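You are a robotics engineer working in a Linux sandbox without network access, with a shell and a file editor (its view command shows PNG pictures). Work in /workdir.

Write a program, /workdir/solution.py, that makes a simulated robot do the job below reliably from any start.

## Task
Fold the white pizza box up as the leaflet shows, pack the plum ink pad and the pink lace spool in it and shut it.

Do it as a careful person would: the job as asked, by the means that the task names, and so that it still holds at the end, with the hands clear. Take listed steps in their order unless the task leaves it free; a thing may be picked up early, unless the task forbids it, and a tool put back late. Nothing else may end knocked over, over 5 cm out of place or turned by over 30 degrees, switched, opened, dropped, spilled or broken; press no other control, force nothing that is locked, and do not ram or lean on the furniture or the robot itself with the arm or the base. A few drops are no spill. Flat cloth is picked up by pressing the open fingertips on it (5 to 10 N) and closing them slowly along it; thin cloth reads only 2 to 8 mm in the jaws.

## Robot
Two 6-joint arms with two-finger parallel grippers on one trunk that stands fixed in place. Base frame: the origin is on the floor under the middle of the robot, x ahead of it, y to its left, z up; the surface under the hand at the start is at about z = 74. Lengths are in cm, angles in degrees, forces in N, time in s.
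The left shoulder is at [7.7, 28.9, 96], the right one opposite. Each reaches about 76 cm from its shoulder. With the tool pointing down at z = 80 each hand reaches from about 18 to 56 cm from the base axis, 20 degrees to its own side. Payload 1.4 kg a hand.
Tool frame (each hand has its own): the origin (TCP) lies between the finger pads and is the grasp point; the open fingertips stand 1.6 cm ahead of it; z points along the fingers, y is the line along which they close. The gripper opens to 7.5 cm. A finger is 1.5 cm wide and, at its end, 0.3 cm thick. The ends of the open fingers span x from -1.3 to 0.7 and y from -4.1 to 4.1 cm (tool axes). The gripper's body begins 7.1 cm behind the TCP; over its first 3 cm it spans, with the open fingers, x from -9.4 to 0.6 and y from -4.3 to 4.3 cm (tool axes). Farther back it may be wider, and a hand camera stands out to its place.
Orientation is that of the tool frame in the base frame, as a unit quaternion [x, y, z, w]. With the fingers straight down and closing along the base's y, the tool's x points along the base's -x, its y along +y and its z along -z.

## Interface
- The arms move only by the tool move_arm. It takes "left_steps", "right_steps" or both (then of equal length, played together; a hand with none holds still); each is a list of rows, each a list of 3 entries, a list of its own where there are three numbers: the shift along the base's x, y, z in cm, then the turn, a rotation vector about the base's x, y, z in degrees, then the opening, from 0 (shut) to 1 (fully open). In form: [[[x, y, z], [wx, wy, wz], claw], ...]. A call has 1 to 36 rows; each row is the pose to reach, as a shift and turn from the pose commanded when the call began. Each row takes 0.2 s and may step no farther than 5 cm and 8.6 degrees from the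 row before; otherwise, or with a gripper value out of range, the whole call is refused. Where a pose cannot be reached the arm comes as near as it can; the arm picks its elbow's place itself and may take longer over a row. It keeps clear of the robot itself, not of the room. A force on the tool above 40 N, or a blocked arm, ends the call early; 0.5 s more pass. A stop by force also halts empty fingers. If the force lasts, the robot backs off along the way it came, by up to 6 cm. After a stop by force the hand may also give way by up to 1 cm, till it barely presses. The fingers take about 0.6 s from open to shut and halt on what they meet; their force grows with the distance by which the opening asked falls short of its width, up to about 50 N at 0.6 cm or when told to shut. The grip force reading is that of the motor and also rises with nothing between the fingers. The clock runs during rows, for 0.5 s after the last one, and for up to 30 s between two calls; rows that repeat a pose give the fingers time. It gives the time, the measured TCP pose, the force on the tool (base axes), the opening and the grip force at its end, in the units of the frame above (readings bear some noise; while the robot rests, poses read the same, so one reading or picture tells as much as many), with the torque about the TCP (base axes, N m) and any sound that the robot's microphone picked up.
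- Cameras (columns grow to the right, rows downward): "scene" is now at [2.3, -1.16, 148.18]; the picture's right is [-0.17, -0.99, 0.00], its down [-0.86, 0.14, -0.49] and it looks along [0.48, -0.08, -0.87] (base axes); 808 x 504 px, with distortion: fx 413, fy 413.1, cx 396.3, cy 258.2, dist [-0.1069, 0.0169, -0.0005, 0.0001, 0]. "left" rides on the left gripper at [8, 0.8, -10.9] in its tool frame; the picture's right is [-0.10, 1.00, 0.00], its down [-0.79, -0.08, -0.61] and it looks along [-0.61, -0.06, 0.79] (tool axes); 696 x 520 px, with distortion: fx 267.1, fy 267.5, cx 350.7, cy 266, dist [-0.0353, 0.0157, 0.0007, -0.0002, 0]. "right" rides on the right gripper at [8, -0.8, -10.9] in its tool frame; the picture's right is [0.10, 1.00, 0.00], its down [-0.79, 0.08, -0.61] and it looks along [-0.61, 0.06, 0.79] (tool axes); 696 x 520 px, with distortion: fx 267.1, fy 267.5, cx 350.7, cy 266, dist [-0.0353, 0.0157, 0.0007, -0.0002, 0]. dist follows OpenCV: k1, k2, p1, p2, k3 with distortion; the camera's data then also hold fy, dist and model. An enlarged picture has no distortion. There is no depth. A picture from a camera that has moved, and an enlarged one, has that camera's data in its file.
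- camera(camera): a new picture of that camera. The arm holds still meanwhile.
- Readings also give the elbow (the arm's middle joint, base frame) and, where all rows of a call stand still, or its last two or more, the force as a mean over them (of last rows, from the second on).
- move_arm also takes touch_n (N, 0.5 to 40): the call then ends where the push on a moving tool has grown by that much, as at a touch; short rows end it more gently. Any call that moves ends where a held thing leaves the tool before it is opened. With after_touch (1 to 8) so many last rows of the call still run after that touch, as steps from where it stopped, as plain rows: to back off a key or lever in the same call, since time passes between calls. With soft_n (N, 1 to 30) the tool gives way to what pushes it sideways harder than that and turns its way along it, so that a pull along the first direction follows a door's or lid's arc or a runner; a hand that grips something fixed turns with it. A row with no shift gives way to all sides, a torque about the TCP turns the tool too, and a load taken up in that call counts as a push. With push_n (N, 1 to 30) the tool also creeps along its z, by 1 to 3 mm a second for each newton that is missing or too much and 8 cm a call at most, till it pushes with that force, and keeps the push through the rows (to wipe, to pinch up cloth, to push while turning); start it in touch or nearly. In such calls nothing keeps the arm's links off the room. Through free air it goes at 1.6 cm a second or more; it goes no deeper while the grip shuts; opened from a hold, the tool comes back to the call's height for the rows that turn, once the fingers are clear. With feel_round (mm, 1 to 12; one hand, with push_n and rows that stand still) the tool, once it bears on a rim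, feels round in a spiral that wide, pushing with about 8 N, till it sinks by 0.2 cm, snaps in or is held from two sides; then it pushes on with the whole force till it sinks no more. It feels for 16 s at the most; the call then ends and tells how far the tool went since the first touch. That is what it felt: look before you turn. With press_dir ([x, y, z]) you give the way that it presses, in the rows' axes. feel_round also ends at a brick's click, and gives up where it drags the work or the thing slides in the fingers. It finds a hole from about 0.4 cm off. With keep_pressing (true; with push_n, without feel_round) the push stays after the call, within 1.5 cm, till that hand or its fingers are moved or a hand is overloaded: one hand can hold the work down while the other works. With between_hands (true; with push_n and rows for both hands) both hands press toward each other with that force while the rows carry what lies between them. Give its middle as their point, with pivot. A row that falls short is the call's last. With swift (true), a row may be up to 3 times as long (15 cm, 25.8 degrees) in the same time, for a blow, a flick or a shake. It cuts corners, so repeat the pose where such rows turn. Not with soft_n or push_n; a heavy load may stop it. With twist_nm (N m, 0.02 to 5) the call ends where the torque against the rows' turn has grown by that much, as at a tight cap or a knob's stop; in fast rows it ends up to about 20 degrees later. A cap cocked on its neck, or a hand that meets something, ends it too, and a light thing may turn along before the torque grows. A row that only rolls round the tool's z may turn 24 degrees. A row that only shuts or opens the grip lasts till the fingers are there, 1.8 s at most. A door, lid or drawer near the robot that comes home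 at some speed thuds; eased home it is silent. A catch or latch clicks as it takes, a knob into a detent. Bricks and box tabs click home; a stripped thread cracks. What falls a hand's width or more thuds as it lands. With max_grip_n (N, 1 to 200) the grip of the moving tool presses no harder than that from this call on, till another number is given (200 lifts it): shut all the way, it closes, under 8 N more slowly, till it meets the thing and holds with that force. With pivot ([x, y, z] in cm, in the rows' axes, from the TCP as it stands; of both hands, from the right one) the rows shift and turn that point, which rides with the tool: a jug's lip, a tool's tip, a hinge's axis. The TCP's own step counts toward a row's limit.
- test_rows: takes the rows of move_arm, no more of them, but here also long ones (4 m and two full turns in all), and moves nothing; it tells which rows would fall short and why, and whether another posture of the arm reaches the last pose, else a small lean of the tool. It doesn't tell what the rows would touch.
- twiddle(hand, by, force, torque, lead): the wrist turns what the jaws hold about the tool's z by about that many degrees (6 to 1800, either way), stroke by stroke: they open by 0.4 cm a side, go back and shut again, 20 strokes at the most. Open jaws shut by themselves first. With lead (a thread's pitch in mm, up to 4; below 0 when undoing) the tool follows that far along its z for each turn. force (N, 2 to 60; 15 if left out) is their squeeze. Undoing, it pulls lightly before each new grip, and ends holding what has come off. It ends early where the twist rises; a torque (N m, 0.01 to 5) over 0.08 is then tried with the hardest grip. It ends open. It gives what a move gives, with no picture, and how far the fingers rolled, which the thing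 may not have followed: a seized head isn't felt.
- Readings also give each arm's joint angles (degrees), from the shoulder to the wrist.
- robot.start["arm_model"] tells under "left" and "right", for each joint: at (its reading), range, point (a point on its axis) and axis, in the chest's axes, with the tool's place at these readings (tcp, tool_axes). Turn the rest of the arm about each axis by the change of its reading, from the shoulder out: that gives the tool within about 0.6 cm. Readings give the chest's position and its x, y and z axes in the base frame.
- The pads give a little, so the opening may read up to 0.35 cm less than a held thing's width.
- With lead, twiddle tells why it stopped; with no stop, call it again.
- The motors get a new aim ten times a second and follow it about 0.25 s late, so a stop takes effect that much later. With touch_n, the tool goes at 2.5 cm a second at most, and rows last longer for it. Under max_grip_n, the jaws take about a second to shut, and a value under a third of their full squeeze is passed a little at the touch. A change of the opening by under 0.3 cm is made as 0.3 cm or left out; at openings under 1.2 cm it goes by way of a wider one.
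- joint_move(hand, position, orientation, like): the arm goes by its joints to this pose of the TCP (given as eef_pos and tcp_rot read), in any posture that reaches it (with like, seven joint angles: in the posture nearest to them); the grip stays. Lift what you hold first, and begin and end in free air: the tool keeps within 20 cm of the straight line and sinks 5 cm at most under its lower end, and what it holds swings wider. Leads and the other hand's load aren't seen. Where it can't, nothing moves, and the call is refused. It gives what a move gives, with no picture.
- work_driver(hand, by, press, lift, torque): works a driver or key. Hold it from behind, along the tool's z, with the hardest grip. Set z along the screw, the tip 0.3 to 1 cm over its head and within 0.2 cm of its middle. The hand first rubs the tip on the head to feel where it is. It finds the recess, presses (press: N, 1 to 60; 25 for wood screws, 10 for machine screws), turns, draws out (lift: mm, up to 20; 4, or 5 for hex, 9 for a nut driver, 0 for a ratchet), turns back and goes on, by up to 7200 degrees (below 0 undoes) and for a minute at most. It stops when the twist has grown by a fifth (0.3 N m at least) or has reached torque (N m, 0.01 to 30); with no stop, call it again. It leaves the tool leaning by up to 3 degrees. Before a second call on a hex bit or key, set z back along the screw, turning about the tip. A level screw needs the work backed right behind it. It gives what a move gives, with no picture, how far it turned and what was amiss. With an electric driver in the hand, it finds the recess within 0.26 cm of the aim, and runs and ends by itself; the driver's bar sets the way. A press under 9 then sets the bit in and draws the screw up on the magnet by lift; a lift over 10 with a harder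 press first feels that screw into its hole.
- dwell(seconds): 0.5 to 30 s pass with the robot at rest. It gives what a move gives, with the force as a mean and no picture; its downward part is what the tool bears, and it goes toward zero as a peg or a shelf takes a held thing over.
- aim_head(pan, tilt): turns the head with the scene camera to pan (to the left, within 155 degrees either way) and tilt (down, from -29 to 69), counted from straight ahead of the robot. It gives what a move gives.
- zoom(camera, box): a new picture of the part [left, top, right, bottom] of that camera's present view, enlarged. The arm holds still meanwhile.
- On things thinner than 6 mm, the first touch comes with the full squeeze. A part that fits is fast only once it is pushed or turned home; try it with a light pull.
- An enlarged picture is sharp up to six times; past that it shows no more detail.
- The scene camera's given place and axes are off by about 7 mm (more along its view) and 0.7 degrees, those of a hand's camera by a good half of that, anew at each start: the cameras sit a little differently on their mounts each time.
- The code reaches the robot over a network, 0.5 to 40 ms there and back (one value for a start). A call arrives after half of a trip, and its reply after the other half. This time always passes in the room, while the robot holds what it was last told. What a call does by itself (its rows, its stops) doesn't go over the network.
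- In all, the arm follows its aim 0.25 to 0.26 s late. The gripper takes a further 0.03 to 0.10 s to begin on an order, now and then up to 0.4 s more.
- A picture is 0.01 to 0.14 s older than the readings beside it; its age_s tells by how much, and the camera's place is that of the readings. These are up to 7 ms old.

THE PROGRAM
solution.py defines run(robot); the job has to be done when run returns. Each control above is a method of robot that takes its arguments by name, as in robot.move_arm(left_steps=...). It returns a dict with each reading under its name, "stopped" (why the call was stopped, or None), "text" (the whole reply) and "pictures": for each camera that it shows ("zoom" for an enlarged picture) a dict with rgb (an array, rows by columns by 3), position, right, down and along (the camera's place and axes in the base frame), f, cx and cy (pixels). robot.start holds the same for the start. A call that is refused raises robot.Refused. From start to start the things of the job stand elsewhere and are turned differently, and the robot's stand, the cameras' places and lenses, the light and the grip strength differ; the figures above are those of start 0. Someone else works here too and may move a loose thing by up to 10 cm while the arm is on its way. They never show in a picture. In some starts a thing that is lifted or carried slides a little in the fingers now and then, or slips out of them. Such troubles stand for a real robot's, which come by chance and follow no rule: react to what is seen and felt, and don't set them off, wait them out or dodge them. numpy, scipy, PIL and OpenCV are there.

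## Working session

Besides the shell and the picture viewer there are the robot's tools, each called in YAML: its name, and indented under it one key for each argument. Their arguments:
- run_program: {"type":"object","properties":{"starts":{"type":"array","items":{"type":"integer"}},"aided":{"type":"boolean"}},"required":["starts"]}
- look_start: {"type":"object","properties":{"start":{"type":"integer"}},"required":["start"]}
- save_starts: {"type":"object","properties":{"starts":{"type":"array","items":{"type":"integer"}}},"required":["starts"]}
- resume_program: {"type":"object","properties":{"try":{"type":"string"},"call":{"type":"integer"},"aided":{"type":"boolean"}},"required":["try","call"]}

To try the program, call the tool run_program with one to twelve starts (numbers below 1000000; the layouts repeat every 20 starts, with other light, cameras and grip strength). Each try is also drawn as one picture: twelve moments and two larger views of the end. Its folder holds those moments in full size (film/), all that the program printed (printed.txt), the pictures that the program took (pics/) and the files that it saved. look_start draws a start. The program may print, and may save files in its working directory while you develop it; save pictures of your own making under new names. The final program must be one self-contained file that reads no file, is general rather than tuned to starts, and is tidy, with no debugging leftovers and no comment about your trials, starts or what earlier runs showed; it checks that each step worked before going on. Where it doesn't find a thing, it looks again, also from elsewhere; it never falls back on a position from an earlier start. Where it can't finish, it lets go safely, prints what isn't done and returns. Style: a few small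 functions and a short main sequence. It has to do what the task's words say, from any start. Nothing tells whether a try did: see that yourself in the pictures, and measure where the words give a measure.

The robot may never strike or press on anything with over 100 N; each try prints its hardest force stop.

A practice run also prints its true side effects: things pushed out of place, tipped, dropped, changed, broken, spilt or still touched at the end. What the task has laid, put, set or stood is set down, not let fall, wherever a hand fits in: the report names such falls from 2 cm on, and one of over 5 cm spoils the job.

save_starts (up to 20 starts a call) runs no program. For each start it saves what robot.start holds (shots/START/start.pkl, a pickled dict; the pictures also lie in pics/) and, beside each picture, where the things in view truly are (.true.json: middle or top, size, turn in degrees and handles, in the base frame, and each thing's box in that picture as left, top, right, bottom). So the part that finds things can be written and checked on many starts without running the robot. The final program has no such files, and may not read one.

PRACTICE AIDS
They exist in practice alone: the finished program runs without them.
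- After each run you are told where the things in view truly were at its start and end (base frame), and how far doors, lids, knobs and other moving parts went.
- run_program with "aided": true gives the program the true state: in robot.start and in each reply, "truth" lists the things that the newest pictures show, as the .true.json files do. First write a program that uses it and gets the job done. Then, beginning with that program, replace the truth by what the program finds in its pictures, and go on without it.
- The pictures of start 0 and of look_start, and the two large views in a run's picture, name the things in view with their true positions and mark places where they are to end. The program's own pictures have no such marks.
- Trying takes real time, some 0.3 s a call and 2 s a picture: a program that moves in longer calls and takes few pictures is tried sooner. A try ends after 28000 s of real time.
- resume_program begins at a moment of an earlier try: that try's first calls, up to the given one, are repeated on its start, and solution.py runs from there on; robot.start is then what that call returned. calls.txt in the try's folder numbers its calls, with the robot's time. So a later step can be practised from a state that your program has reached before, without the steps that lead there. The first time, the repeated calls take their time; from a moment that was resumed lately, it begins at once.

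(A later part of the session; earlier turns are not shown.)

```bash
cd /workdir && cat src/e_folding.py
```

```text
# ---------------------------------------------------------------- the tray

def hold_down(cell, hand, u, v, lean, force, tilt=0, azimuth=90):
    """Pins the blank to the table with the shut fingers."""
    R = attitude(azimuth * SIGN[hand], lean, tilt)
    cell.go(hand, cell.swing(hand, cell.way((u, v, 9), R)))
    cell.make_sure()
    cell.go(hand, [cell.way((u, v, 1.0), R)])
    cell.touch(hand, cell.way((u, v, CARD), R))
    cell.go(hand, [cell.way((u, v, CARD - 0.05), R, force=force)], cm=0.4)
    return [cell.way((u, v, w), R) for w in (0.2, 1.0)], [cell.way((u, v, 9), R)]


def let_go(cell, hand, hold):
    cell.go(hand, hold[0], cm=0.5)
    cell.go(hand, hold[1])
    cell.park(hand)


def stop_holding(cell, hand, hold):
    cell.park(OTHER[hand])
    let_go(cell, hand, hold)


def lift_edge(cell, hand, hinge, outward, edge, azimuth, lean, pushes, top):
    """Presses a finger's pad against a cut edge, which lies so far out from a crease and so high, and swings it up."""
    R, finger = facing(azimuth, lean, 5, outward)
    length, flat = math.hypot(*edge), edge[1] < 1

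    def at(angle, out=0.1, up=0.0, push=0.0, down=0.0):
        c, n = cs(angle + math.degrees(math.atan2(edge[1], edge[0])))
        along, across = c * outward + n * UP, c * UP - n * outward
        bending = np.interp(angle, (0, 13, 40), (0, 29, 41)) / length if push else 0
        point = hinge + (length + out) * along + (up - edge[1] + 0.5 * (not flat)) * UP
        return cell.way(point, R, 6, finger, bending * across - push * along - flat * down * UP)

    cell.go(hand, cell.swing(hand, at(0, 0.9, 8)) + [at(0, 0.9, 1)])
    if flat:
        cell.touch(hand, at(0, 0.9))
    cell.go(hand, [at(0, 0.9, 0.5), at(0, 0.8, 0.2), at(0, 0.7, down=4)], cm=0.6)
    cell.go(hand, [at(0, push=newton, down=4) for newton in np.linspace(1, pushes[0], 7)], cm=1)
    cell.go(hand, [at(top * share, push=np.interp(share, (0, 1), pushes)) for share in np.linspace(0, 1, 19) ** 1.3], cm=2)
    cell.wait(3)
    cell.go(hand, [at(top, 0, push=pushes[1] / 2), at(top, 0), at(top - 15, 0.5), at(top - 25, 2.5, 1), at(top - 25, 2.5, 7)], cm=2)


def side_hand(s):
    return "left" if s > 0 else "right"


def crease_side(cell, s, attempt):
    """Pins a side and swings the rest of the blank up by its opposite edge, which leaves the side raised a little."""
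    hand, (c, n) = side_hand(-s), cs(max(cell.angles[SIDE[-s]], 0))
    hold = hold_down(cell, side_hand(s), 9.7 * s, -4, 22, (-3 * s, 0, -14), tilt=10)
    lift_edge(cell, hand, (8.65 * s, -4, 0), -s * X, (17.3 + 4.8 * c, 4.8 * n), 90 * SIGN[hand], 38, (7.5 + attempt, 6 + attempt), 48)
    stop_holding(cell, side_hand(s), hold)
    cell.look(SIDE[-s], **{SIDE[s]: 16})


def raise_side(cell, s, attempt):
    """Pushes a creased side over, well beyond upright, so that it springs back to upright."""
    hand, start, top = side_hand(s), cell.angles[SIDE[s]], 153 + attempt
    R, finger = facing(90 * SIGN[hand], 38, 0, s * X)

    def at(angle, out=0.0, up=0.0, push=0.0):
        c, n = cs(angle)
        below = min(4.8 * cs(min(start, 90))[1] - 0.15, 1.6)
        edge = np.array([4.8 * c + 0.14 * n + 0.25 + 0.3 * below, 4.8 * n - below])
        face = np.array([3.5 * c + 0.14 * n + 0.25, 0.14 + 3.5 * n - 0.14 * c])
        u, w = edge + np.interp(angle, (90, 125), (0, 1)) * (face - edge)
        direction = -s * X if angle < 90 else -s * n * X + c * UP
        point = (s * (8.65 + u + out), 0.3 * SIGN[hand], w + up)
        return cell.way(point, R, np.interp(angle, (30, 100), (0, OPEN)), -finger, push * direction)

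    hold = hold_down(cell, OTHER[hand], -1.6 * s, 0, 38, (6 * s, 0, -19), tilt=10)
    cell.go(hand, cell.swing(hand, at(start, 1.0, 7)) + [at(start, 1.0, 2.5)])
    if start < 22:    # a first stroke, to get the fingertip well below the edge for the second
        cell.go(hand, [at(start, 1.0), at(start, push=3), *(at(angle, push=9.5) for angle in np.linspace(start + 4, 58, 8))], cm=1)
        cell.wait(2)
        cell.go(hand, [at(50, push=3), at(35), at(25, 1.0)], cm=1)
        start = 26
    knee = max(start + 5, 70)
    cell.go(hand, [at(start, 1.0), *(at(angle, push=min(2.5 + (angle - start) / 8, 6)) for angle in np.linspace(start, knee, 7))], cm=1)
    cell.follow(hand, [at(angle, push=min(np.interp(angle, (135, 150), (5.5, 10)), 2.5 + (angle - start) / 8))
                       for angle in [*np.arange(knee + 10, top - 3, 11), top, top]])
    cell.wait(8)
    cell.go(hand, [at(angle) for angle in np.linspace(top - 12, 82, 5)] + [at(82, 0.8), at(82, 0.8, 6)], cm=1.5)
    stop_holding(cell, OTHER[hand], hold)
    cell.look(**{SIDE[s]: 92, ear_name(s, "left"): -30, ear_name(s, "right"): -30})


def ear_name(s, hand):
    return f"{SIDE[s]} {'front' if hand == 'left' else 'back'} ear"


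def fold_ear(cell, s, hand, attempt):
    """Grips an ear from above and twists it in."""
    t, wall, now = SIGN[hand], cell.angles[SIDE[s]], cell.angles[ear_name(s, hand)]
    start, top = max(now, 0 if s > 0 else 22), 153 + attempt

    def at(angle, opening=0.0, up=0.0, loose=0.0):
        along, across = (np.array([-s * n, t * c, 0]) for c, n in (cs(angle), cs(angle + 90)))
        azimuth = math.degrees(math.atan2(along[1], along[0]))
        R, out = (attitude(azimuth, 20), 5.1 - 0.5 * loose) if s > 0 else (attitude(azimuth + 180), 3.6 - 1.3 * loose)
        side = cell.box[0] + cell.box[1] @ (8.65 * s, 7.58 * t, 0), cell.box[1] @ turn(-s * (1.5 + loose * (wall - 91.5)) * Y)
        return way_in(side, (2.4 + up) * UP + out * along + loose * 3 * cs(now - start)[1] * across, R, opening)

    hold = hold_down(cell, OTHER[hand], 0, -15.5 * t, 30, (0, 0, -8))
    cell.go(hand, cell.swing(hand, at(start, 7, 6, 1)) + [at(start, 7, 0, 1)])
    cell.go(hand, [at(start, 7 * share, 0, share) for share in (0.8, 0.6, 0.4, 0.2, 0, 0, 0, 0)], max_grip_n=20)
    cell.go(hand, [at(angle) for angle in np.linspace(start, top, 19)], deg=8)
    cell.wait(6)
    cell.go(hand, [at(angle) for angle in np.linspace(top, 93, 8)] + [at(93, 2.5)] * 4 + [at(93, 2.5, 6)], deg=8)
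    stop_holding(cell, OTHER[hand], hold)
    cell.look(SIDE[s], **{ear_name(s, hand): 91})


def before_front(cell, v, w, opening, tilt, side, force=(0, 0), u=-1, lean=17):
    """The left hand across the front wall, with its outer (1) or inner (-1) fingertip at v, w."""
    R, outer = facing(180, lean, tilt, Y)
    return cell.way((u, v, w), R, opening, side * outer, (0, *force))


def outside_front(panel, v, **angles):
    """Where (v, w) a point on the underside of the flat front gets to."""
    R, t = folded(angles)[panel]
    return (R @ (0, v, -CARD / 2) + t)[1:]


def lift_front(cell, attempt):
    hold = hold_down(cell, "right", 0, -4.5, 38, (0, 4, -16))
    lift_edge(cell, "left", (0, 12.72, 0), Y, (5.23, 0), 180, 25, (13.5 + attempt, 16.5 + attempt), 44 + 3 * attempt)
    stop_holding(cell, "right", hold)
    cell.look(top=15)


def raise_front(cell, attempt):
    """Slides a finger under the lifted front, stands the wall up and bends its top over the ears."""
    def at(v, w, tilt=62, force=(0, 0)):
        return before_front(cell, v, w, 5.5, tilt, 1, force, lean=12)

    def pushing(front, top, inner, force):
        return at(*outside_front("inner", 14.1, front=front, top=top, inner=inner), np.interp(front, (20, 80), (62, 45)), force)

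    def rising(front):
        moment = np.interp(front, (0, 13, 40, 90), (0, 27, 38, 44))
        return pushing(front, 10, 25, moment / 6.2 * np.array(cs(front + np.interp(front, (20, 90), (100, 125)))))

    hold = hold_down(cell, "right", -0.5, -1, 36, (0, 5, -17), -24, 140)
    cell.go("left", cell.swing("left", at(20.5, 8)) + [at(20.5, 1.7)])
    cell.go("left", [at(20.5, 0.2), at(14.1, 0.2, force=(-1, 0))], cm=1)
    cell.go("left", [rising(front) for front in np.linspace(4, 90, 16)], cm=1)
    cell.go("left", [pushing(90, top, 30, force) for top, force in zip(range(15, 76, 15), ((-8, -6), (-8, -9), (-6, -11), (-5, -11), (-4, -11)))], cm=0.4)
    cell.wait(4)
    cell.go("left", [pushing(88, 50, 25, (-4, -2)), pushing(70, 40, 20, (-1, 0)), pushing(40, 35, 20, (0, 0)), at(13.5, 6, 45), at(17, 11, 45)], cm=1.2)
    stop_holding(cell, "right", hold)
    cell.angles.update(top=35, inner=25)
    cell.look(front=45)


def roll_front(cell, attempt):
    """One finger holds the front wall upright, the other folds the inner wall down and the palm presses its tabs home."""
    def at(v, w, opening, tilt, force=(0, 0), u=-4.5, part=HEEL):
        R, outer = facing(180, -25, tilt, Y)
        return cell.way((u, v, w), R, opening, outer, (0, *force), part)

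    def rising(front, out=0.0, push=0.0):
        return at(*outside_front("front", 11.5, front=front) + out * np.array(cs(35)), 6.6, 56, push * np.array(cs(front + 100)))

    def press(inward, *stops):
        cell.go("left", [at(8.04, w, opening, 0, (-inward, -down), 6.3, PALM) for w, opening, down in stops for _ in range(4)], cm=0.6)

    hold = hold_down(cell, "right", -1.5, -3.5, 36, (0, 4, -15), -24, 140)
    cell.go("left", cell.swing("left", rising(35, 9)) + [rising(35, 1)])
    cell.go("left", [rising(35 + 55 * share, push=10 * share) for share in np.linspace(0, 1, 7)], cm=1)
    cell.go("left", [at(8.04, 3.7, opening, 56, (-9, -2)) for opening in (*np.linspace(6.6, 3.8, 9), 3.8, 3.8)], max_grip_n=200)
    folding = ((3.7, 3.8, 35, 3), (3.7, 3.8, 15, 5), (3.6, 3.8, 0, 6), (3.2, 3.5, 0, 7), (2.7, 3.3, 0, 8), (2.2, 3.0, 0, 8))
    cell.go("left", [at(8.04, w, opening, tilt, (-7, -down)) for w, opening, tilt, down in folding for _ in range(2)], cm=0.8, deg=5)
    press(6, (5.3, 3, 12), (5.15, 2.6, 19), (5.3, 2.6, 5))
    press(1, (5.3, 2.6, 4))
    let_go(cell, "right", hold)
    for narrowest in (0.85, 0.7, 0.95):
        if not cell.clicks:
            press(1, (5.4, 2.2, 1), (5.5, 1.6, 0), (5.5, narrowest, 0), (5.5, narrowest, 0))
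            press(1, (5.3, narrowest, 9), (5.15, narrowest, 16), (5.05, narrowest, 20), (5.1, 1.8, 18))
    cell.go("left", [at(8.4, *stop) for stop in ((2.1, 2, 0), (2.2, 3.5, 3), (2.4, 5, 6), (2.8, 6, 10), (4.5, 6, 20), (7, 6, 25), (12, 6, 25))], cm=1.5)
    cell.park("left")
    cell.angles.update(top=85, inner=95, far=90, near=90)
    cell.look(front=90)


def drag(cell, place):
    """Slides the blank over the table under two fingertips, which trail behind the wrists."""
    start = place_of(cell.box)
    u = np.clip(39 - (start[0] + place[0]) / 2, -3.5, 3.5)
    spots = {"left": (u, 5.5), "right": (u, -15.5)}

    def spot(hand, place):
        return np.array([*place[:2], 0]) + turn(place[2] * UP) @ (*spots[hand], 0)

    def at(hand, share, w, pull=0.0, push=0.0):
        shift = spot(hand, place) - spot(hand, start)
        ahead = shift / max(np.linalg.norm(shift), 1.0)
        R = turn(13 * np.cross(UP, ahead)) @ attitude(115 * SIGN[hand], 16)
        return way_in(WORLD, spot(hand, start + share * (place - start)) + w * UP, R, force=pull * ahead - push * UP)

    shortest, longest = sorted(np.linalg.norm(spot(hand, place) - spot(hand, start)) for hand in HANDS)
    if shortest < 0.4 * longest:    # it does not turn about a fingertip that stands still, so this is only the first half of a detour
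        place = (start + place) / 2 + [0, 4 if start[1] < 5 else -4, 0]
    cell.move({hand: cell.swing(hand, at(hand, 0, 9)) for hand in HANDS})
    cell.make_sure()
    cell.move({hand: [at(hand, 0, 1)] for hand in HANDS})
    for hand in HANDS:
        cell.touch(hand, at(hand, 0, CARD))
    cell.move({hand: [at(hand, share, CARD, 6.5, 9) for share in (*np.linspace(0, 1, 11), 1)] + [at(hand, 1, CARD, 0, 4)]
               for hand in HANDS}, cm=1.2)
    cell.move({hand: [at(hand, 1, w) for w in (1, 9)] for hand in HANDS})
    cell.park(*HANDS)
    cell.box = box_at(*place)
    cell.look()


# ---------------------------------------------------------------- the lid

def on_front(cell, opening=0.0, up=0.0, box=None):
    depth = 1.3 if len(cell.items) == 2 else 2.4    # clear of what is packed
    return way_in(box or cell.box, (-1, 7.56, depth + up), attitude(180, 10), opening)


def pinch_front(cell):
    """The left hand takes the tray by its front wall."""
    if not cell.pinching:
        cell.go("left", cell.swing("left", on_front(cell, 4, 8)))
        cell.make_sure()
        cell.go("left", [on_front(cell, 4)] + [on_front(cell)] * 5, max_grip_n=200)
        cell.pinching = True
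    cell.go("left", [on_front(cell)])


def release_front(cell):
    if cell.pinching:
        cell.go("left", [on_front(cell, 3)] * 3 + [on_front(cell, 3, 8)])
        cell.pinching = False
        cell.park("left")
        cell.look()


def carry(cell, place):
    pinch_front(cell)
    cell.go("left", [on_front(cell, box=box_at(*stop)) for stop in np.linspace(place_of(cell.box), place, 6)[1:]], cm=1.5, deg=4)
    cell.box = box_at(*place)
    cell.look("back", "lid")


def behind(cell, v, w, tilt, opening=0.0, force=(0, 0), side=1):
    """The right hand lying flat behind the box, with its lower fingertip at v, w."""
    R, lower = facing(180, 12, tilt, -Y)
    return cell.way((0, v, w), R, opening, side * lower, (0, *force))


def outside_lid(back, lid, r, out):
    """The point (v, w) that lies r along the lid and out beyond its middle layer, and the lid's normal."""
    (cb, nb), (c, n) = cs(back), cs(back + lid)
    return np.array([-7.9 - 4.8 * cb - r * c - out * n, 0.14 + 4.8 * nb + r * n - out * c]), np.array([n, c])


def raise_back(cell, attempt):
    """Tips the tray forward to get the right hand under the lid, and pushes the back wall upright."""
    def tipped(angle):
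        R, edge = turn(-angle * X), np.array([0, 8.04, 0])
        return on_front(cell, box=(cell.box[0] + cell.box[1] @ (edge - R @ edge), cell.box[1] @ R))

    def on_lid(back, lid, r, tilt=72, out=0.0, push=0.0, slide=0.0):
        point, normal = outside_lid(back, lid, r, 0.3 + out)
        return behind(cell, *point, tilt, force=push * normal + slide * normal[::-1] * [-1, 1])

    pinch_front(cell)
    cell.go("left", [tipped(angle) for angle in (5, 10, 15)], deg=3)
    cell.go("right", cell.swing("right", behind(cell, -38, 14, 65)) + [behind(cell, -36, 6.5, 72), behind(cell, -27.5, 6.5, 72)])
    cell.move({"left": [tipped(angle) for angle in (12, 8, 4, 0)], "right": [on_lid(12, 12, 16), on_lid(15, 15, 16)]}, cm=1.5, deg=3)
    cell.go("right", [on_lid(25, 20, 16, push=1.5), on_lid(35, 25, 16, push=1.5)], cm=2)
    cell.go("right", [on_lid(back, 25, r, push=30 / (r + 4.5), slide=-1) for back, r in ((45, 10), (50, 7), (55, 4))], cm=2)
    cell.go("right", [on_lid(back, 25, 3.5, 65, push=4.5) for back in (64, 73, 82, 91)], cm=1)
    cell.wait(7)
    cell.go("right", [on_lid(back, 20, 3.5, 70) for back in (80, 65, 50)]
            + [on_lid(45, 20, 3.5, 70, 3), behind(cell, -32, 9, 65), cell.way((0, -34, 20), attitude(200, 20))], cm=2)
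    cell.park("right")
    cell.look(back=43, lid=3)


def astride(cell, panel, angles, point, heading, flip, opening):
    """Fingers on both faces of a panel; the point and the fingers' heading are those on the flat blank."""
    R, t = folded({**cell.angles, **angles})[panel]
    along = np.array([*cs(heading), 0])
    return cell.way(R @ (*point, 0) + t, R @ np.column_stack([np.cross(flip * UP, along), flip * UP, along]), opening)


def fold_wing(cell, s, attempt):
    """Grips a wing from the lid's end and twists it in."""
    wing, back, lid = SIDE[s] + " wing", cell.angles["back"], cell.angles["lid"]
    start, top, r, heading = max(15, cell.angles[wing]), 152, 2.8, 90 + 15 * s
    rest = 0.66 * (top - 14)

    def at(angle, opening=0.0, out=0.0, loose=0.0, share=1.0):
        now = {"lid": lid + share * (60 - back - lid), wing: angle}
        way = astride(cell, wing, now, (s * (8.2 + r), -24.2) - out * np.array(cs(heading)), heading, s, opening)
        slack = r * (cs(angle)[1] - cs(cell.angles[wing])[1])
        return way._replace(p=way.p - loose * slack * cell.box[1] @ folded(cell.angles)["lid"][0][:, 2])

    pinch_front(cell)
    cell.go("right", cell.swing("right", at(start, 7, 7, 1, 0)) + [at(start, 7, 0, 1, 0)])
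    cell.go("right", [at(start, 7 * share, 0, share, 0) for share in (1, 0.75, 0.5, 0.25, 0, 0, 0)], max_grip_n=200)
    cell.go("right", [at(start + share * (top - start), share=share) for share in np.linspace(0, 1, 20)], deg=8)
    cell.wait(7)
    cell.go("right", [at(angle) for angle in np.linspace(top, rest, 9)] + [at(rest, 2.5)] * 4 + [at(rest, 2.5, 5.5)], deg=8)
    cell.park("right")
    cell.look("back", "lid", **{wing: 90})


def fold_flap(cell, attempt):
    """Bends the flap just so far that it stays springy: it holds the lid shut by pressing on the front wall."""
    start, top = np.array([cell.angles[name] for name in ("back", "lid", "flap")]), 105 + 5 * attempt
    bent, rest = np.array([40, 0, top]), np.array([start[0], 5, 0.66 * (top - 14)])

    def at(angles, opening=0.0, out=0.0):
        return astride(cell, "flap", dict(zip(("back", "lid", "flap"), angles)), (1, -29.1 - out), 58, 1, opening)

    pinch_front(cell)
    cell.go("right", cell.swing("right", at(start, 6, 4.5)) + [at(start, 6)] + [at(start)] * 5, max_grip_n=200)
    cell.go("right", [at(angles) for angles in np.linspace(start, bent, 19)], cm=2)
    cell.wait(7)
    cell.go("right", [at(angles) for angles in np.linspace(bent, rest, 9)] + [at(rest, 4)] * 4 + [at(rest, 4, 9)], cm=2)
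    cell.park("right")
    cell.look("back", "lid", flap=60)


def shut(cell, attempt):
    """The right hand swings back wall and lid over; the left backs the tray, then tucks the flap in."""
    def backing(push=0.0, v=8.04, w=4.3, opening=1.0):
        return before_front(cell, v, w, opening, 65, 1, (-push, 0), 0, 12)

    def lifting(back, lid, r, push=0.0, out=0.0):
        return behind(cell, *(outside_lid(back, lid, r, 0.4 + out)[0] - OPEN * np.array(cs(72))), 72, OPEN, (push, -push / 2))

    def swinging(lid, push, down):
        c, n = cs(lid)
        tilt = math.degrees(math.acos(-(0.14 - 0.14 * c + 1.14 * n) / OPEN)) - lid
        return behind(cell, -8.04, 3.8, tilt, OPEN, (push, -down))

    def tucking(lid, flap, out=0.0, push=0.0):
        R, t = folded({"back": 90, "lid": lid, "flap": flap})["flap"]
        _, v, w = R @ (0, -30.3, -0.45) + t
        return before_front(cell, v + out, w, 0, 65, 0, (-push, 0), 0, 12)

    release_front(cell)
    back, lid, flap = (cell.angles[name] for name in ("back", "lid", "flap"))
    cell.go("left", cell.swing("left", before_front(cell, 12, 9, 1, 40, 1, u=0, lean=12)))
    cell.make_sure()
    cell.go("right", cell.swing("right", behind(cell, -34, 12, 60, OPEN)))
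    cell.move({"left": [backing(v=10, w=3.5), backing(v=8.2)],
               "right": [behind(cell, -32, 5, 72, OPEN), behind(cell, -24, 2.8, 72, OPEN), lifting(back, lid, 9, out=0.3)]}, cm=2)
    path = ((50, 2, 8.7, 0.5), (58, 4, 8.4, 1), (66, 6, 8.1, 1.5), (74, 8, 7.8, 2), (82, 10, 7.5, 2), (90, 13, 7.1, 2.5), (90, 22, 6.6, 2.5))
    cell.move({"left": [backing(stop[3]) for stop in path], "right": [lifting(*stop) for stop in path]})
    cell.go("right", [swinging(angle, 3, 2.5) for angle in (28, 34, 40, 44, 48, 52, 56, 60, 65)], cm=0.5, deg=4)
    cell.move({"left": [backing(2), backing(), backing(v=9, opening=0), backing(v=11, w=6, opening=0), tucking(65, flap, 3.5), tucking(65, flap, 1)],
               "right": [swinging(65, 2, 3), swinging(65, 0, 3)]}, cm=1.2)
    shares = np.linspace(0, 1, 7)
    cell.move({"left": [tucking(65, flap + (100 - flap) * share, push=4 * share) for share in shares],
               "right": [swinging(65, 4 * share, 2) for share in shares]})
    lids = (68, 71, 74, 77, 80)
    cell.move({"left": [tucking(angle, 100 - (angle - 65) / 4, push=4) for angle in lids], "right": [swinging(angle, 4, 4) for angle in lids]})
    cell.move({"left": [tucking(80, 96, push=2), tucking(80, 96), tucking(80, 95, 0.5), tucking(80, 95, 3), before_front(cell, 14, 12, 1, 40, 1)],
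               "right": [swinging(80, 1, 5), swinging(80, -1, 6), swinging(80, 0, 6)]}, cm=1.5)
    cell.go("right", [swinging(angle, 1, down) for angle, down in ((83, 7), (86, 8), (89, 10), (92, 12), (92, 14))], cm=0.5, deg=4)
    cell.wait(8)
    cell.go("right", [behind(cell, -8.2, 3.8, 8, OPEN, (0, -8)), behind(cell, -8.5, 4.2, 8, OPEN), behind(cell, -9.3, 5, 8, OPEN),
                      behind(cell, -22, 16, 30, OPEN)], cm=1)
    cell.park(*HANDS)
    cell.wait(5)
    cell.angles["flap"] = 88
    cell.look(back=88, lid=92)
```

```bash
cd /workdir && cat src/g_main.py src/f_packing.py src/d_survey.py
```

```text
# ---------------------------------------------------------------- the job

Step = namedtuple("Step", "what act limits clicks", defaults=[0])


def tray_steps():
    for s in (-1, 1):
        yield Step(f"crease the {SIDE[s]} side", partial(crease_side, s=s), {SIDE[s]: (9, 125)})
    for s, side in SIDE.items():
        yield Step(f"stand the {side} side up", partial(raise_side, s=s), {side: (87, 105)})
    for hand in HANDS:
        for s in SIDE:
            yield Step(f"fold the {ear_name(s, hand)} in", partial(fold_ear, s=s, hand=hand), {ear_name(s, hand): (74, 110)})
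    yield Step("lift the front", lift_front, {"front+top": (8, 250)})
    yield Step("raise the front wall", raise_front, {"front": (22, 125)})
    yield Step("lock the inner wall", roll_front, {"front": (84, 96)}, clicks=1)


def lid_steps():
    yield Step("raise the back wall", raise_back, {"back": (30, 100)})
    for s in (-1, 1):
        yield Step(f"fold the {SIDE[s]} wing in", partial(fold_wing, s=s), {SIDE[s] + " wing": (83, 110)})
    yield Step("fold the flap in", fold_flap, {"flap": (50, 100)})


def withdraw(cell):
    """Lets go of whatever the hands hold and takes them away, the right one first."""
    cell.pinching = False
    for hand in HANDS[::-1]:
        p, R = cell.model[hand].tool(joints(hand, *cell.read(hand)))
        here = Way(p + 0.2 * UP, R, cell.width(hand), TIP, np.zeros(3))
        loose = here._replace(opening=min(here.opening + 2, OPEN))
        back = loose._replace(p=p - 7 * R[:, 2] + UP)
        if p[2] < TABLE + 20:
            with suppress(Stopped):
                cell.go(hand, [here, loose, loose, loose, back, back._replace(p=np.r_[back.p[:2], max(back.p[2], TABLE + 14)])], cm=2)
        with suppress(Stopped):
            cell.park(hand)


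def is_done(cell, step):
    return cell.clicks >= step.clicks and all(low <= sum(cell.angles[name] for name in names.split("+")) <= high
                                              for names, (low, high) in step.limits.items())


def make_room(cell, act, shift, berth=0.0):
    """Brings the box to where the arms have room for an act."""
    for _ in range(4):
        place = Rehearsal(cell, act, berth).best_place()
        if abs((place - place_of(cell.box)) * [1, 1, 0.4]).max() < 1:
            return
        shift(cell, place)


def achieve(cell, step, shift):
    """Does a step till it is seen to be done."""
    for attempt in range(4):
        if is_done(cell, step):
            return
        act = partial(step.act, attempt=attempt)
        try:
            make_room(cell, act, shift)
            act(cell)
        except Stopped:
            withdraw(cell)
            with suppress(Stopped):
                cell.look(*"+".join(step.limits).split("+"))
    if not is_done(cell, step):
        raise Unfinished(step.what)


def persist(cell, what, attempt):
    """Repeats an attempt till it says that it has worked."""
    for _ in range(5):
        try:
            if attempt():
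                return
        except Stopped:
            withdraw(cell)
    raise Unfinished(what)


def clear_away(cell, item):
    if SIGN[item.hand] * locate(cell, item)[1] > item.keep_off:
        return True
    put_aside(cell, item)
    return False


def stow(cell, item):
    if not cell.pinching:
        cell.look()
        if is_packed(cell, item, locate(cell, item)):
            del cell.items[item.name]
            return True
    make_room(cell, try_packing, carry, berth=8)
    release_front(cell)
    pack(cell, item)
    return False


def prepare(cell):
    persist(cell, "find the flat box", partial(survey, cell))
    for hand in HANDS:
        persist(cell, f"measure the {hand} arm", partial(calibrate, cell, hand))
    for item in (PAD, SPOOL):
        persist(cell, f"move the {item.name} out of the way", partial(clear_away, cell, item))


def do_job(cell):
    for step in tray_steps():
        achieve(cell, step, drag)
    for step in lid_steps():
        achieve(cell, step, carry)
    for item in (PAD, SPOOL):
        persist(cell, f"pack the {item.name}", partial(stow, cell, item))
    achieve(cell, Step("shut the lid", shut, {"back": (80, 100), "lid": (84, 110)}), carry)


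def run(robot):
    cell = Cell(robot)
    try:
        prepare(cell)
        do_job(cell)
    except Unfinished as step:
        withdraw(cell)
        print(f"Not done: {step}, and what comes after it.")


# ---------------------------------------------------------------- the items

SPOTS = {PAD.name: (2.6, 2.1), SPOOL.name: (-2.6, -3.8)}
LANE = ((-16.5, -32.0), (-16.0, -8.0))     # the way past the lid
GRIP_HEIGHT = 0.4


def is_packed(cell, item, place):
    """Whether the item lies in the tray, clear of where the wings and the flap come down."""
    u, v, _ = ((item.rim @ turn(place[2] * UP).T + [*place[:2], TABLE] - cell.box[0]) @ cell.box[1]).T
    return abs(u).max() < 7.8 and v.min() > -8.2 and v.max() < 6.8


def hand_view(cell, hand):
    cam = Camera(cell.call("camera", camera=hand)["pictures"][hand])
    return cell.model[hand].camera(cam, cell.read(hand))


def locate(cell, item):
    """Looks for an item on its side of the table, then all over it, then from the hands."""
    def area(*sides):
        return cell.picture(np.array([(x, y, TABLE) for x in (22, 62) for y in sides]))

    s = SIGN[item.hand]
    for view in (lambda: area(12 * s, 52 * s), lambda: area(-22, 22), lambda: hand_view(cell, item.hand),
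                 lambda: area(-12 * s, -52 * s), lambda: hand_view(cell, OTHER[item.hand])):
        place = find_item(view(), item)
        if place is not None:
            cell.items[item.name] = (item, place)
            return place
    raise Stopped(f"the {item.name} is not in sight")


def over_item(cell, item, place, w, opening):
    """The hand upright over an item's middle, its fingertips w above the table."""
    def margin(way):
        q = joints(item.hand, *cell.model[item.hand].order(way))
        return min(np.minimum(q - LIMITS[:, 0], LIMITS[:, 1] - q).min(), 12)

    turns = (0, 180) if item is PAD else (0, 30, 60)
    azimuths = [(place[2] + 90) % 180 - 90 + 90 * SIGN[item.hand] if item is PAD else 90 * SIGN[item.hand]]
    options = [attitude(azimuths[0] + SIGN[item.hand] * more, 0, tilt) for tilt in (0, 5, -5, 10, -10) for more in turns]
    R = max(options, key=lambda R: margin(way_in(WORLD, (*place[:2], 1), R)))
    return way_in(WORLD, np.array([*place[:2], w]) + 0.9 * R[:, 0], R, opening)


def pick(cell, item):
    hand, place = item.hand, locate(cell, item)
    for _ in range(4):
        cell.go(hand, cell.swing(hand, over_item(cell, item, place, 8, OPEN)))
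        cell.go(hand, [over_item(cell, item, place, 4.5, OPEN)] * 2)
        before, place = place, find_item(hand_view(cell, hand), item, place)
        if place is None:
            raise Stopped(f"the {item.name} is gone")
        if math.dist(place[:2], before[:2]) < 1.5:
            break
    cell.go(hand, [over_item(cell, item, place, w, OPEN) for w in (3, GRIP_HEIGHT, GRIP_HEIGHT)], cm=1)
    cell.go(hand, [over_item(cell, item, place, GRIP_HEIGHT, 0)] * 7, max_grip_n=14)
    check_grip(cell, item)
    del cell.items[item.name]
    return place


def check_grip(cell, item):
    if abs(cell.width(item.hand) - item.width) > 0.8:
        raise Stopped(f"the {item.name} is not in the fingers")


def low_route(cell, stops):
    """Points (x, y, height) along these stops, just high enough to clear the box and the other item."""
    points = np.vstack([np.linspace(a, b, int(math.dist(a, b) / 1.5) + 2) for a, b in zip(stops, stops[1:])])
    tops = np.vstack([rim_of(cell.box, cell.angles), *([*place[:2], TABLE + item.height] for item, place in cell.items.values())])
    near = np.linalg.norm(points[:, None] - tops[:, :2], axis=2) < 6.5
    over_trunk = np.interp(points[:, 0], (26, 30), (4.8, 2))
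    return np.column_stack([points, np.maximum(np.where(near, tops[:, 2] - TABLE, 0).max(1), over_trunk) + 1.3])


def bring(cell, item, start, stops, end, level):
    """Carries the item that is held from start by the stops to end, and sets it down there."""
    hand, first, last = item.hand, over_item(cell, item, start, GRIP_HEIGHT, 0), over_item(cell, item, end, GRIP_HEIGHT + level, 0)
    route = low_route(cell, [start[:2], *stops, end[:2]])
    turns = np.linspace(joints(hand, first.p, first.R)[5], joints(hand, last.p, last.R)[5], len(route))
    ways = []
    for (x, y, w), share, roll in zip(route, np.linspace(0, 1, len(route)), turns):
        q = joints(hand, first.p + (x - start[0], y - start[1], 0), first.R)
        R = links(hand, np.r_[q[:5], roll]).R if share < 1 else last.R
        ways.append(way_in(WORLD, np.array([x, y, w + GRIP_HEIGHT]) + 0.9 * R[:, 0], R))
    cell.go(hand, ways, cm=2)
    check_grip(cell, item)
    cell.go(hand, [last._replace(p=last.p + 0.8 * UP)], cm=1.5)
    check_grip(cell, item)
    cell.go(hand, [last._replace(force=-3 * UP)] * 2, cm=0.4)
    loose = last._replace(opening=item.width + 1.3)
    clear = loose._replace(p=last.p + 7 * UP)
    cell.go(hand, [loose] * 4 + [clear, cell.raised(hand, clear)], cm=2)
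    cell.park(hand)


def put_aside(cell, item):
    """Moves an item that lies where the blank is to be folded to a bare spot beside that."""
    start, s = pick(cell, item), SIGN[item.hand]
    x, y = GRID[..., 0], GRID[..., 1]
    merit = np.minimum(cell.bare, 6) - 0.03 * abs(x - start[0]) - abs(s * y - 35) / 4 - 9 * ((x > 52) | (x < cell.table_edge + 4) | (x < 28))
    end = np.array([*GRID[np.unravel_index(merit.argmax(), merit.shape)][:2], 0])
    bring(cell, item, start, [], end, 0)


def try_packing(cell):
    """The poses that packing passes through; the weight of the item keeps them over the table."""
    for item, _ in cell.items.values():
        stops = [(*stop, 6) for stop in LANE if item is SPOOL] + [(*SPOTS[item.name], 1)]
        cell.go(item.hand, [cell.way(stop, attitude(90 * SIGN[item.hand]), OPEN, force=-1.5 * UP) for stop in stops])
        cell.park(item.hand)


def pack(cell, item):
    def on_table(u, v):
        return (cell.box[0] + cell.box[1] @ (u, v, 0))[:2]

    start = pick(cell, item)
    stops = [on_table(*stop) for stop in LANE] if ((start[:2] - cell.box[0][:2]) @ cell.box[1][:2, 1]) < -15 else []
    bring(cell, item, start, stops, np.array([*on_table(*SPOTS[item.name]), place_of(cell.box)[2]]), CARD)


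# ---------------------------------------------------------------- getting to know the room and the arms

# Poses of the left hand for looking at the blank: x and y from its middle, height, azimuth, lean, tilt.
VIEWS = ((-6, 8, 13, 170, -5, 0), (-6, 12, 10, 150, 0, 15), (-8, 8, 8, 120, 35, -10), (0, 12, 8, 82, 35, 10), (-2, 8, 11, 82, 0, -45),
         (-10, -8, 9, 82, 35, -20), (2, -10, 8, 82, 30, -10), (-2, -12, 10, 105, 35, 30), (0, 14, 11, 150, 20, 50), (2, 16, 11, 180, 5, 50),
         (0, 10, 8, 210, 35, 10), (0, 8, 8, 225, 20, -10), (-2, 0, 11, 225, -5, 45), (-8, -10, 8, 220, 5, 0))


def survey(cell):
    """Finds the blank and takes it as the measure of where the head's camera truly is."""
    cell.park(*HANDS)
    for pan, tilt in ((5, 63), (0, 68), (18, 56), (-18, 56)):
        cell.call("aim_head", pan=pan, tilt=tilt)
        cell.eye = Camera(cell.call("camera", camera="scene")["pictures"]["scene"])
        place, fit = find_blank(cell.eye.from_above(cell.evidence(cell.eye)))
        if fit > 0.55:
            break
    else:
        return False
    cell.box = box_at(*place)
    map_table(cell)
    cell.look()
    cam, _, _ = fit_flat(cell.picture(corners(cell.box, {})), cell.box[0], cell.box, (8, 4, 2, 2), 0.8, 0.8)
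    cell.eye = cell.eye.at(cam.p, cam.R)
    map_table(cell)
    return True


def map_table(cell):
    """Maps the tall white things that stand beyond the blank, and where the table is bare."""
    white = cell.eye.from_above(cell.evidence(cell.eye))
    red, green, _ = cell.eye.from_above(cell.eye.image).transpose(2, 0, 1) + 1
    outline = (FACES @ cell.box[1].T + cell.box[0] - GRID[0, 0])[..., 1::-1] / CELL
    blank = cv2.dilate(fill(np.zeros(white.shape, np.uint8), outline, 1), np.ones((5, 5))) > 0
    redness, x = red / green, GRID[..., 0]
    beyond = (x > cell.box[0][0] + 8) & ~blank & (white > 0) & (redness < np.median(redness[blank]) + 0.07)
    solid = cv2.morphologyEx(cv2.morphologyEx(beyond.astype(np.uint8), cv2.MORPH_CLOSE, np.ones((3, 3))), cv2.MORPH_OPEN, np.ones((17, 17)))
    _, labels = cv2.connectedComponents(solid)
    cell.obstacles = solid * np.isin(labels, labels[x > 75])    # what is tall hides the table far behind it
    cell.distances = CELL * (cv2.distanceTransform(1 - cell.obstacles, cv2.DIST_L2, 5) - cv2.distanceTransform(cell.obstacles, cv2.DIST_L2, 5))
    wood = (white < 0) & (redness < np.median(redness[white < 0]) + 0.08)
    cell.bare = CELL * cv2.distanceTransform(cv2.medianBlur((wood | blank).astype(np.uint8), 3), cv2.DIST_L2, 5)
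    on_table = np.median(cell.bare[:, abs(GRID[0, :, 1]) < 25], axis=1) > 2
    cell.table_edge = min(corners(cell.box, {})[:, 0].min(), x[on_table, 0].min(initial=99) - 2)


def sight_of_blank(cell, hand, cam, read, reaches):
    """What a picture from the hand tells of its camera's true place; None if the blank's rim is not found."""
    model, q = cell.model[hand], joints(hand, *read)
    centre = model.tool(q)[0]
    seen, firmness, hits = fit_flat(model.camera(cam, read), centre, cell.box, reaches, reaches[0] / 12, reaches[0] / 6)
    spread = np.linalg.inv(firmness + 1e-3 * np.eye(6)) + np.diag(np.repeat([0.08, 0.12], 3) ** 2)
    return (cam, read, q, seen, centre, np.linalg.cholesky(np.linalg.inv(spread)).T) if hits > 40 else None


def calibrate(cell, hand):
    """Learns how far the arm's readings are off by looking at the flat blank from several sides."""
    model, s = cell.model[hand], SIGN[hand]
    middle = np.array([np.clip(cell.box[0][0], 37, 44), cell.box[0][1] / 2 - 3 + 3 * (s > 0), 0])
    pictures, fingertips, sights = [], [], []
    for x, y, w, azimuth, lean, tilt in VIEWS:
        way = way_in(WORLD, middle + (x, s * y, w), attitude(s * azimuth, lean, s * tilt), OPEN)
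        with suppress(Stopped):
            cell.go(hand, cell.swing(hand, way) + [way] * 2, cm=4.5, deg=8.4)
        cam, read = Camera(cell.call("camera", camera=hand)["pictures"][hand]), cell.read(hand)
        pictures.append((cam, read))
        tips = finger_corners(cam, read, cell.width(hand))
        fingertips += [(cam, read, *tips)] if tips else []
        sights += filter(None, [sight_of_blank(cell, hand, cam, read, (50, 30, 16, 8, 4, 2)[min(2 * len(sights), 2):])])
        model.learn(fingertips, sights)
    cell.park(hand)
    sights = list(filter(None, (sight_of_blank(cell, hand, cam, read, (8, 4, 2)) for cam, read in pictures)))
    misfit = model.learn(fingertips, sights)
    return cell.look() < 0.3 and len(sights) > len(VIEWS) // 2 and np.median(abs(misfit)) < 1.5
```

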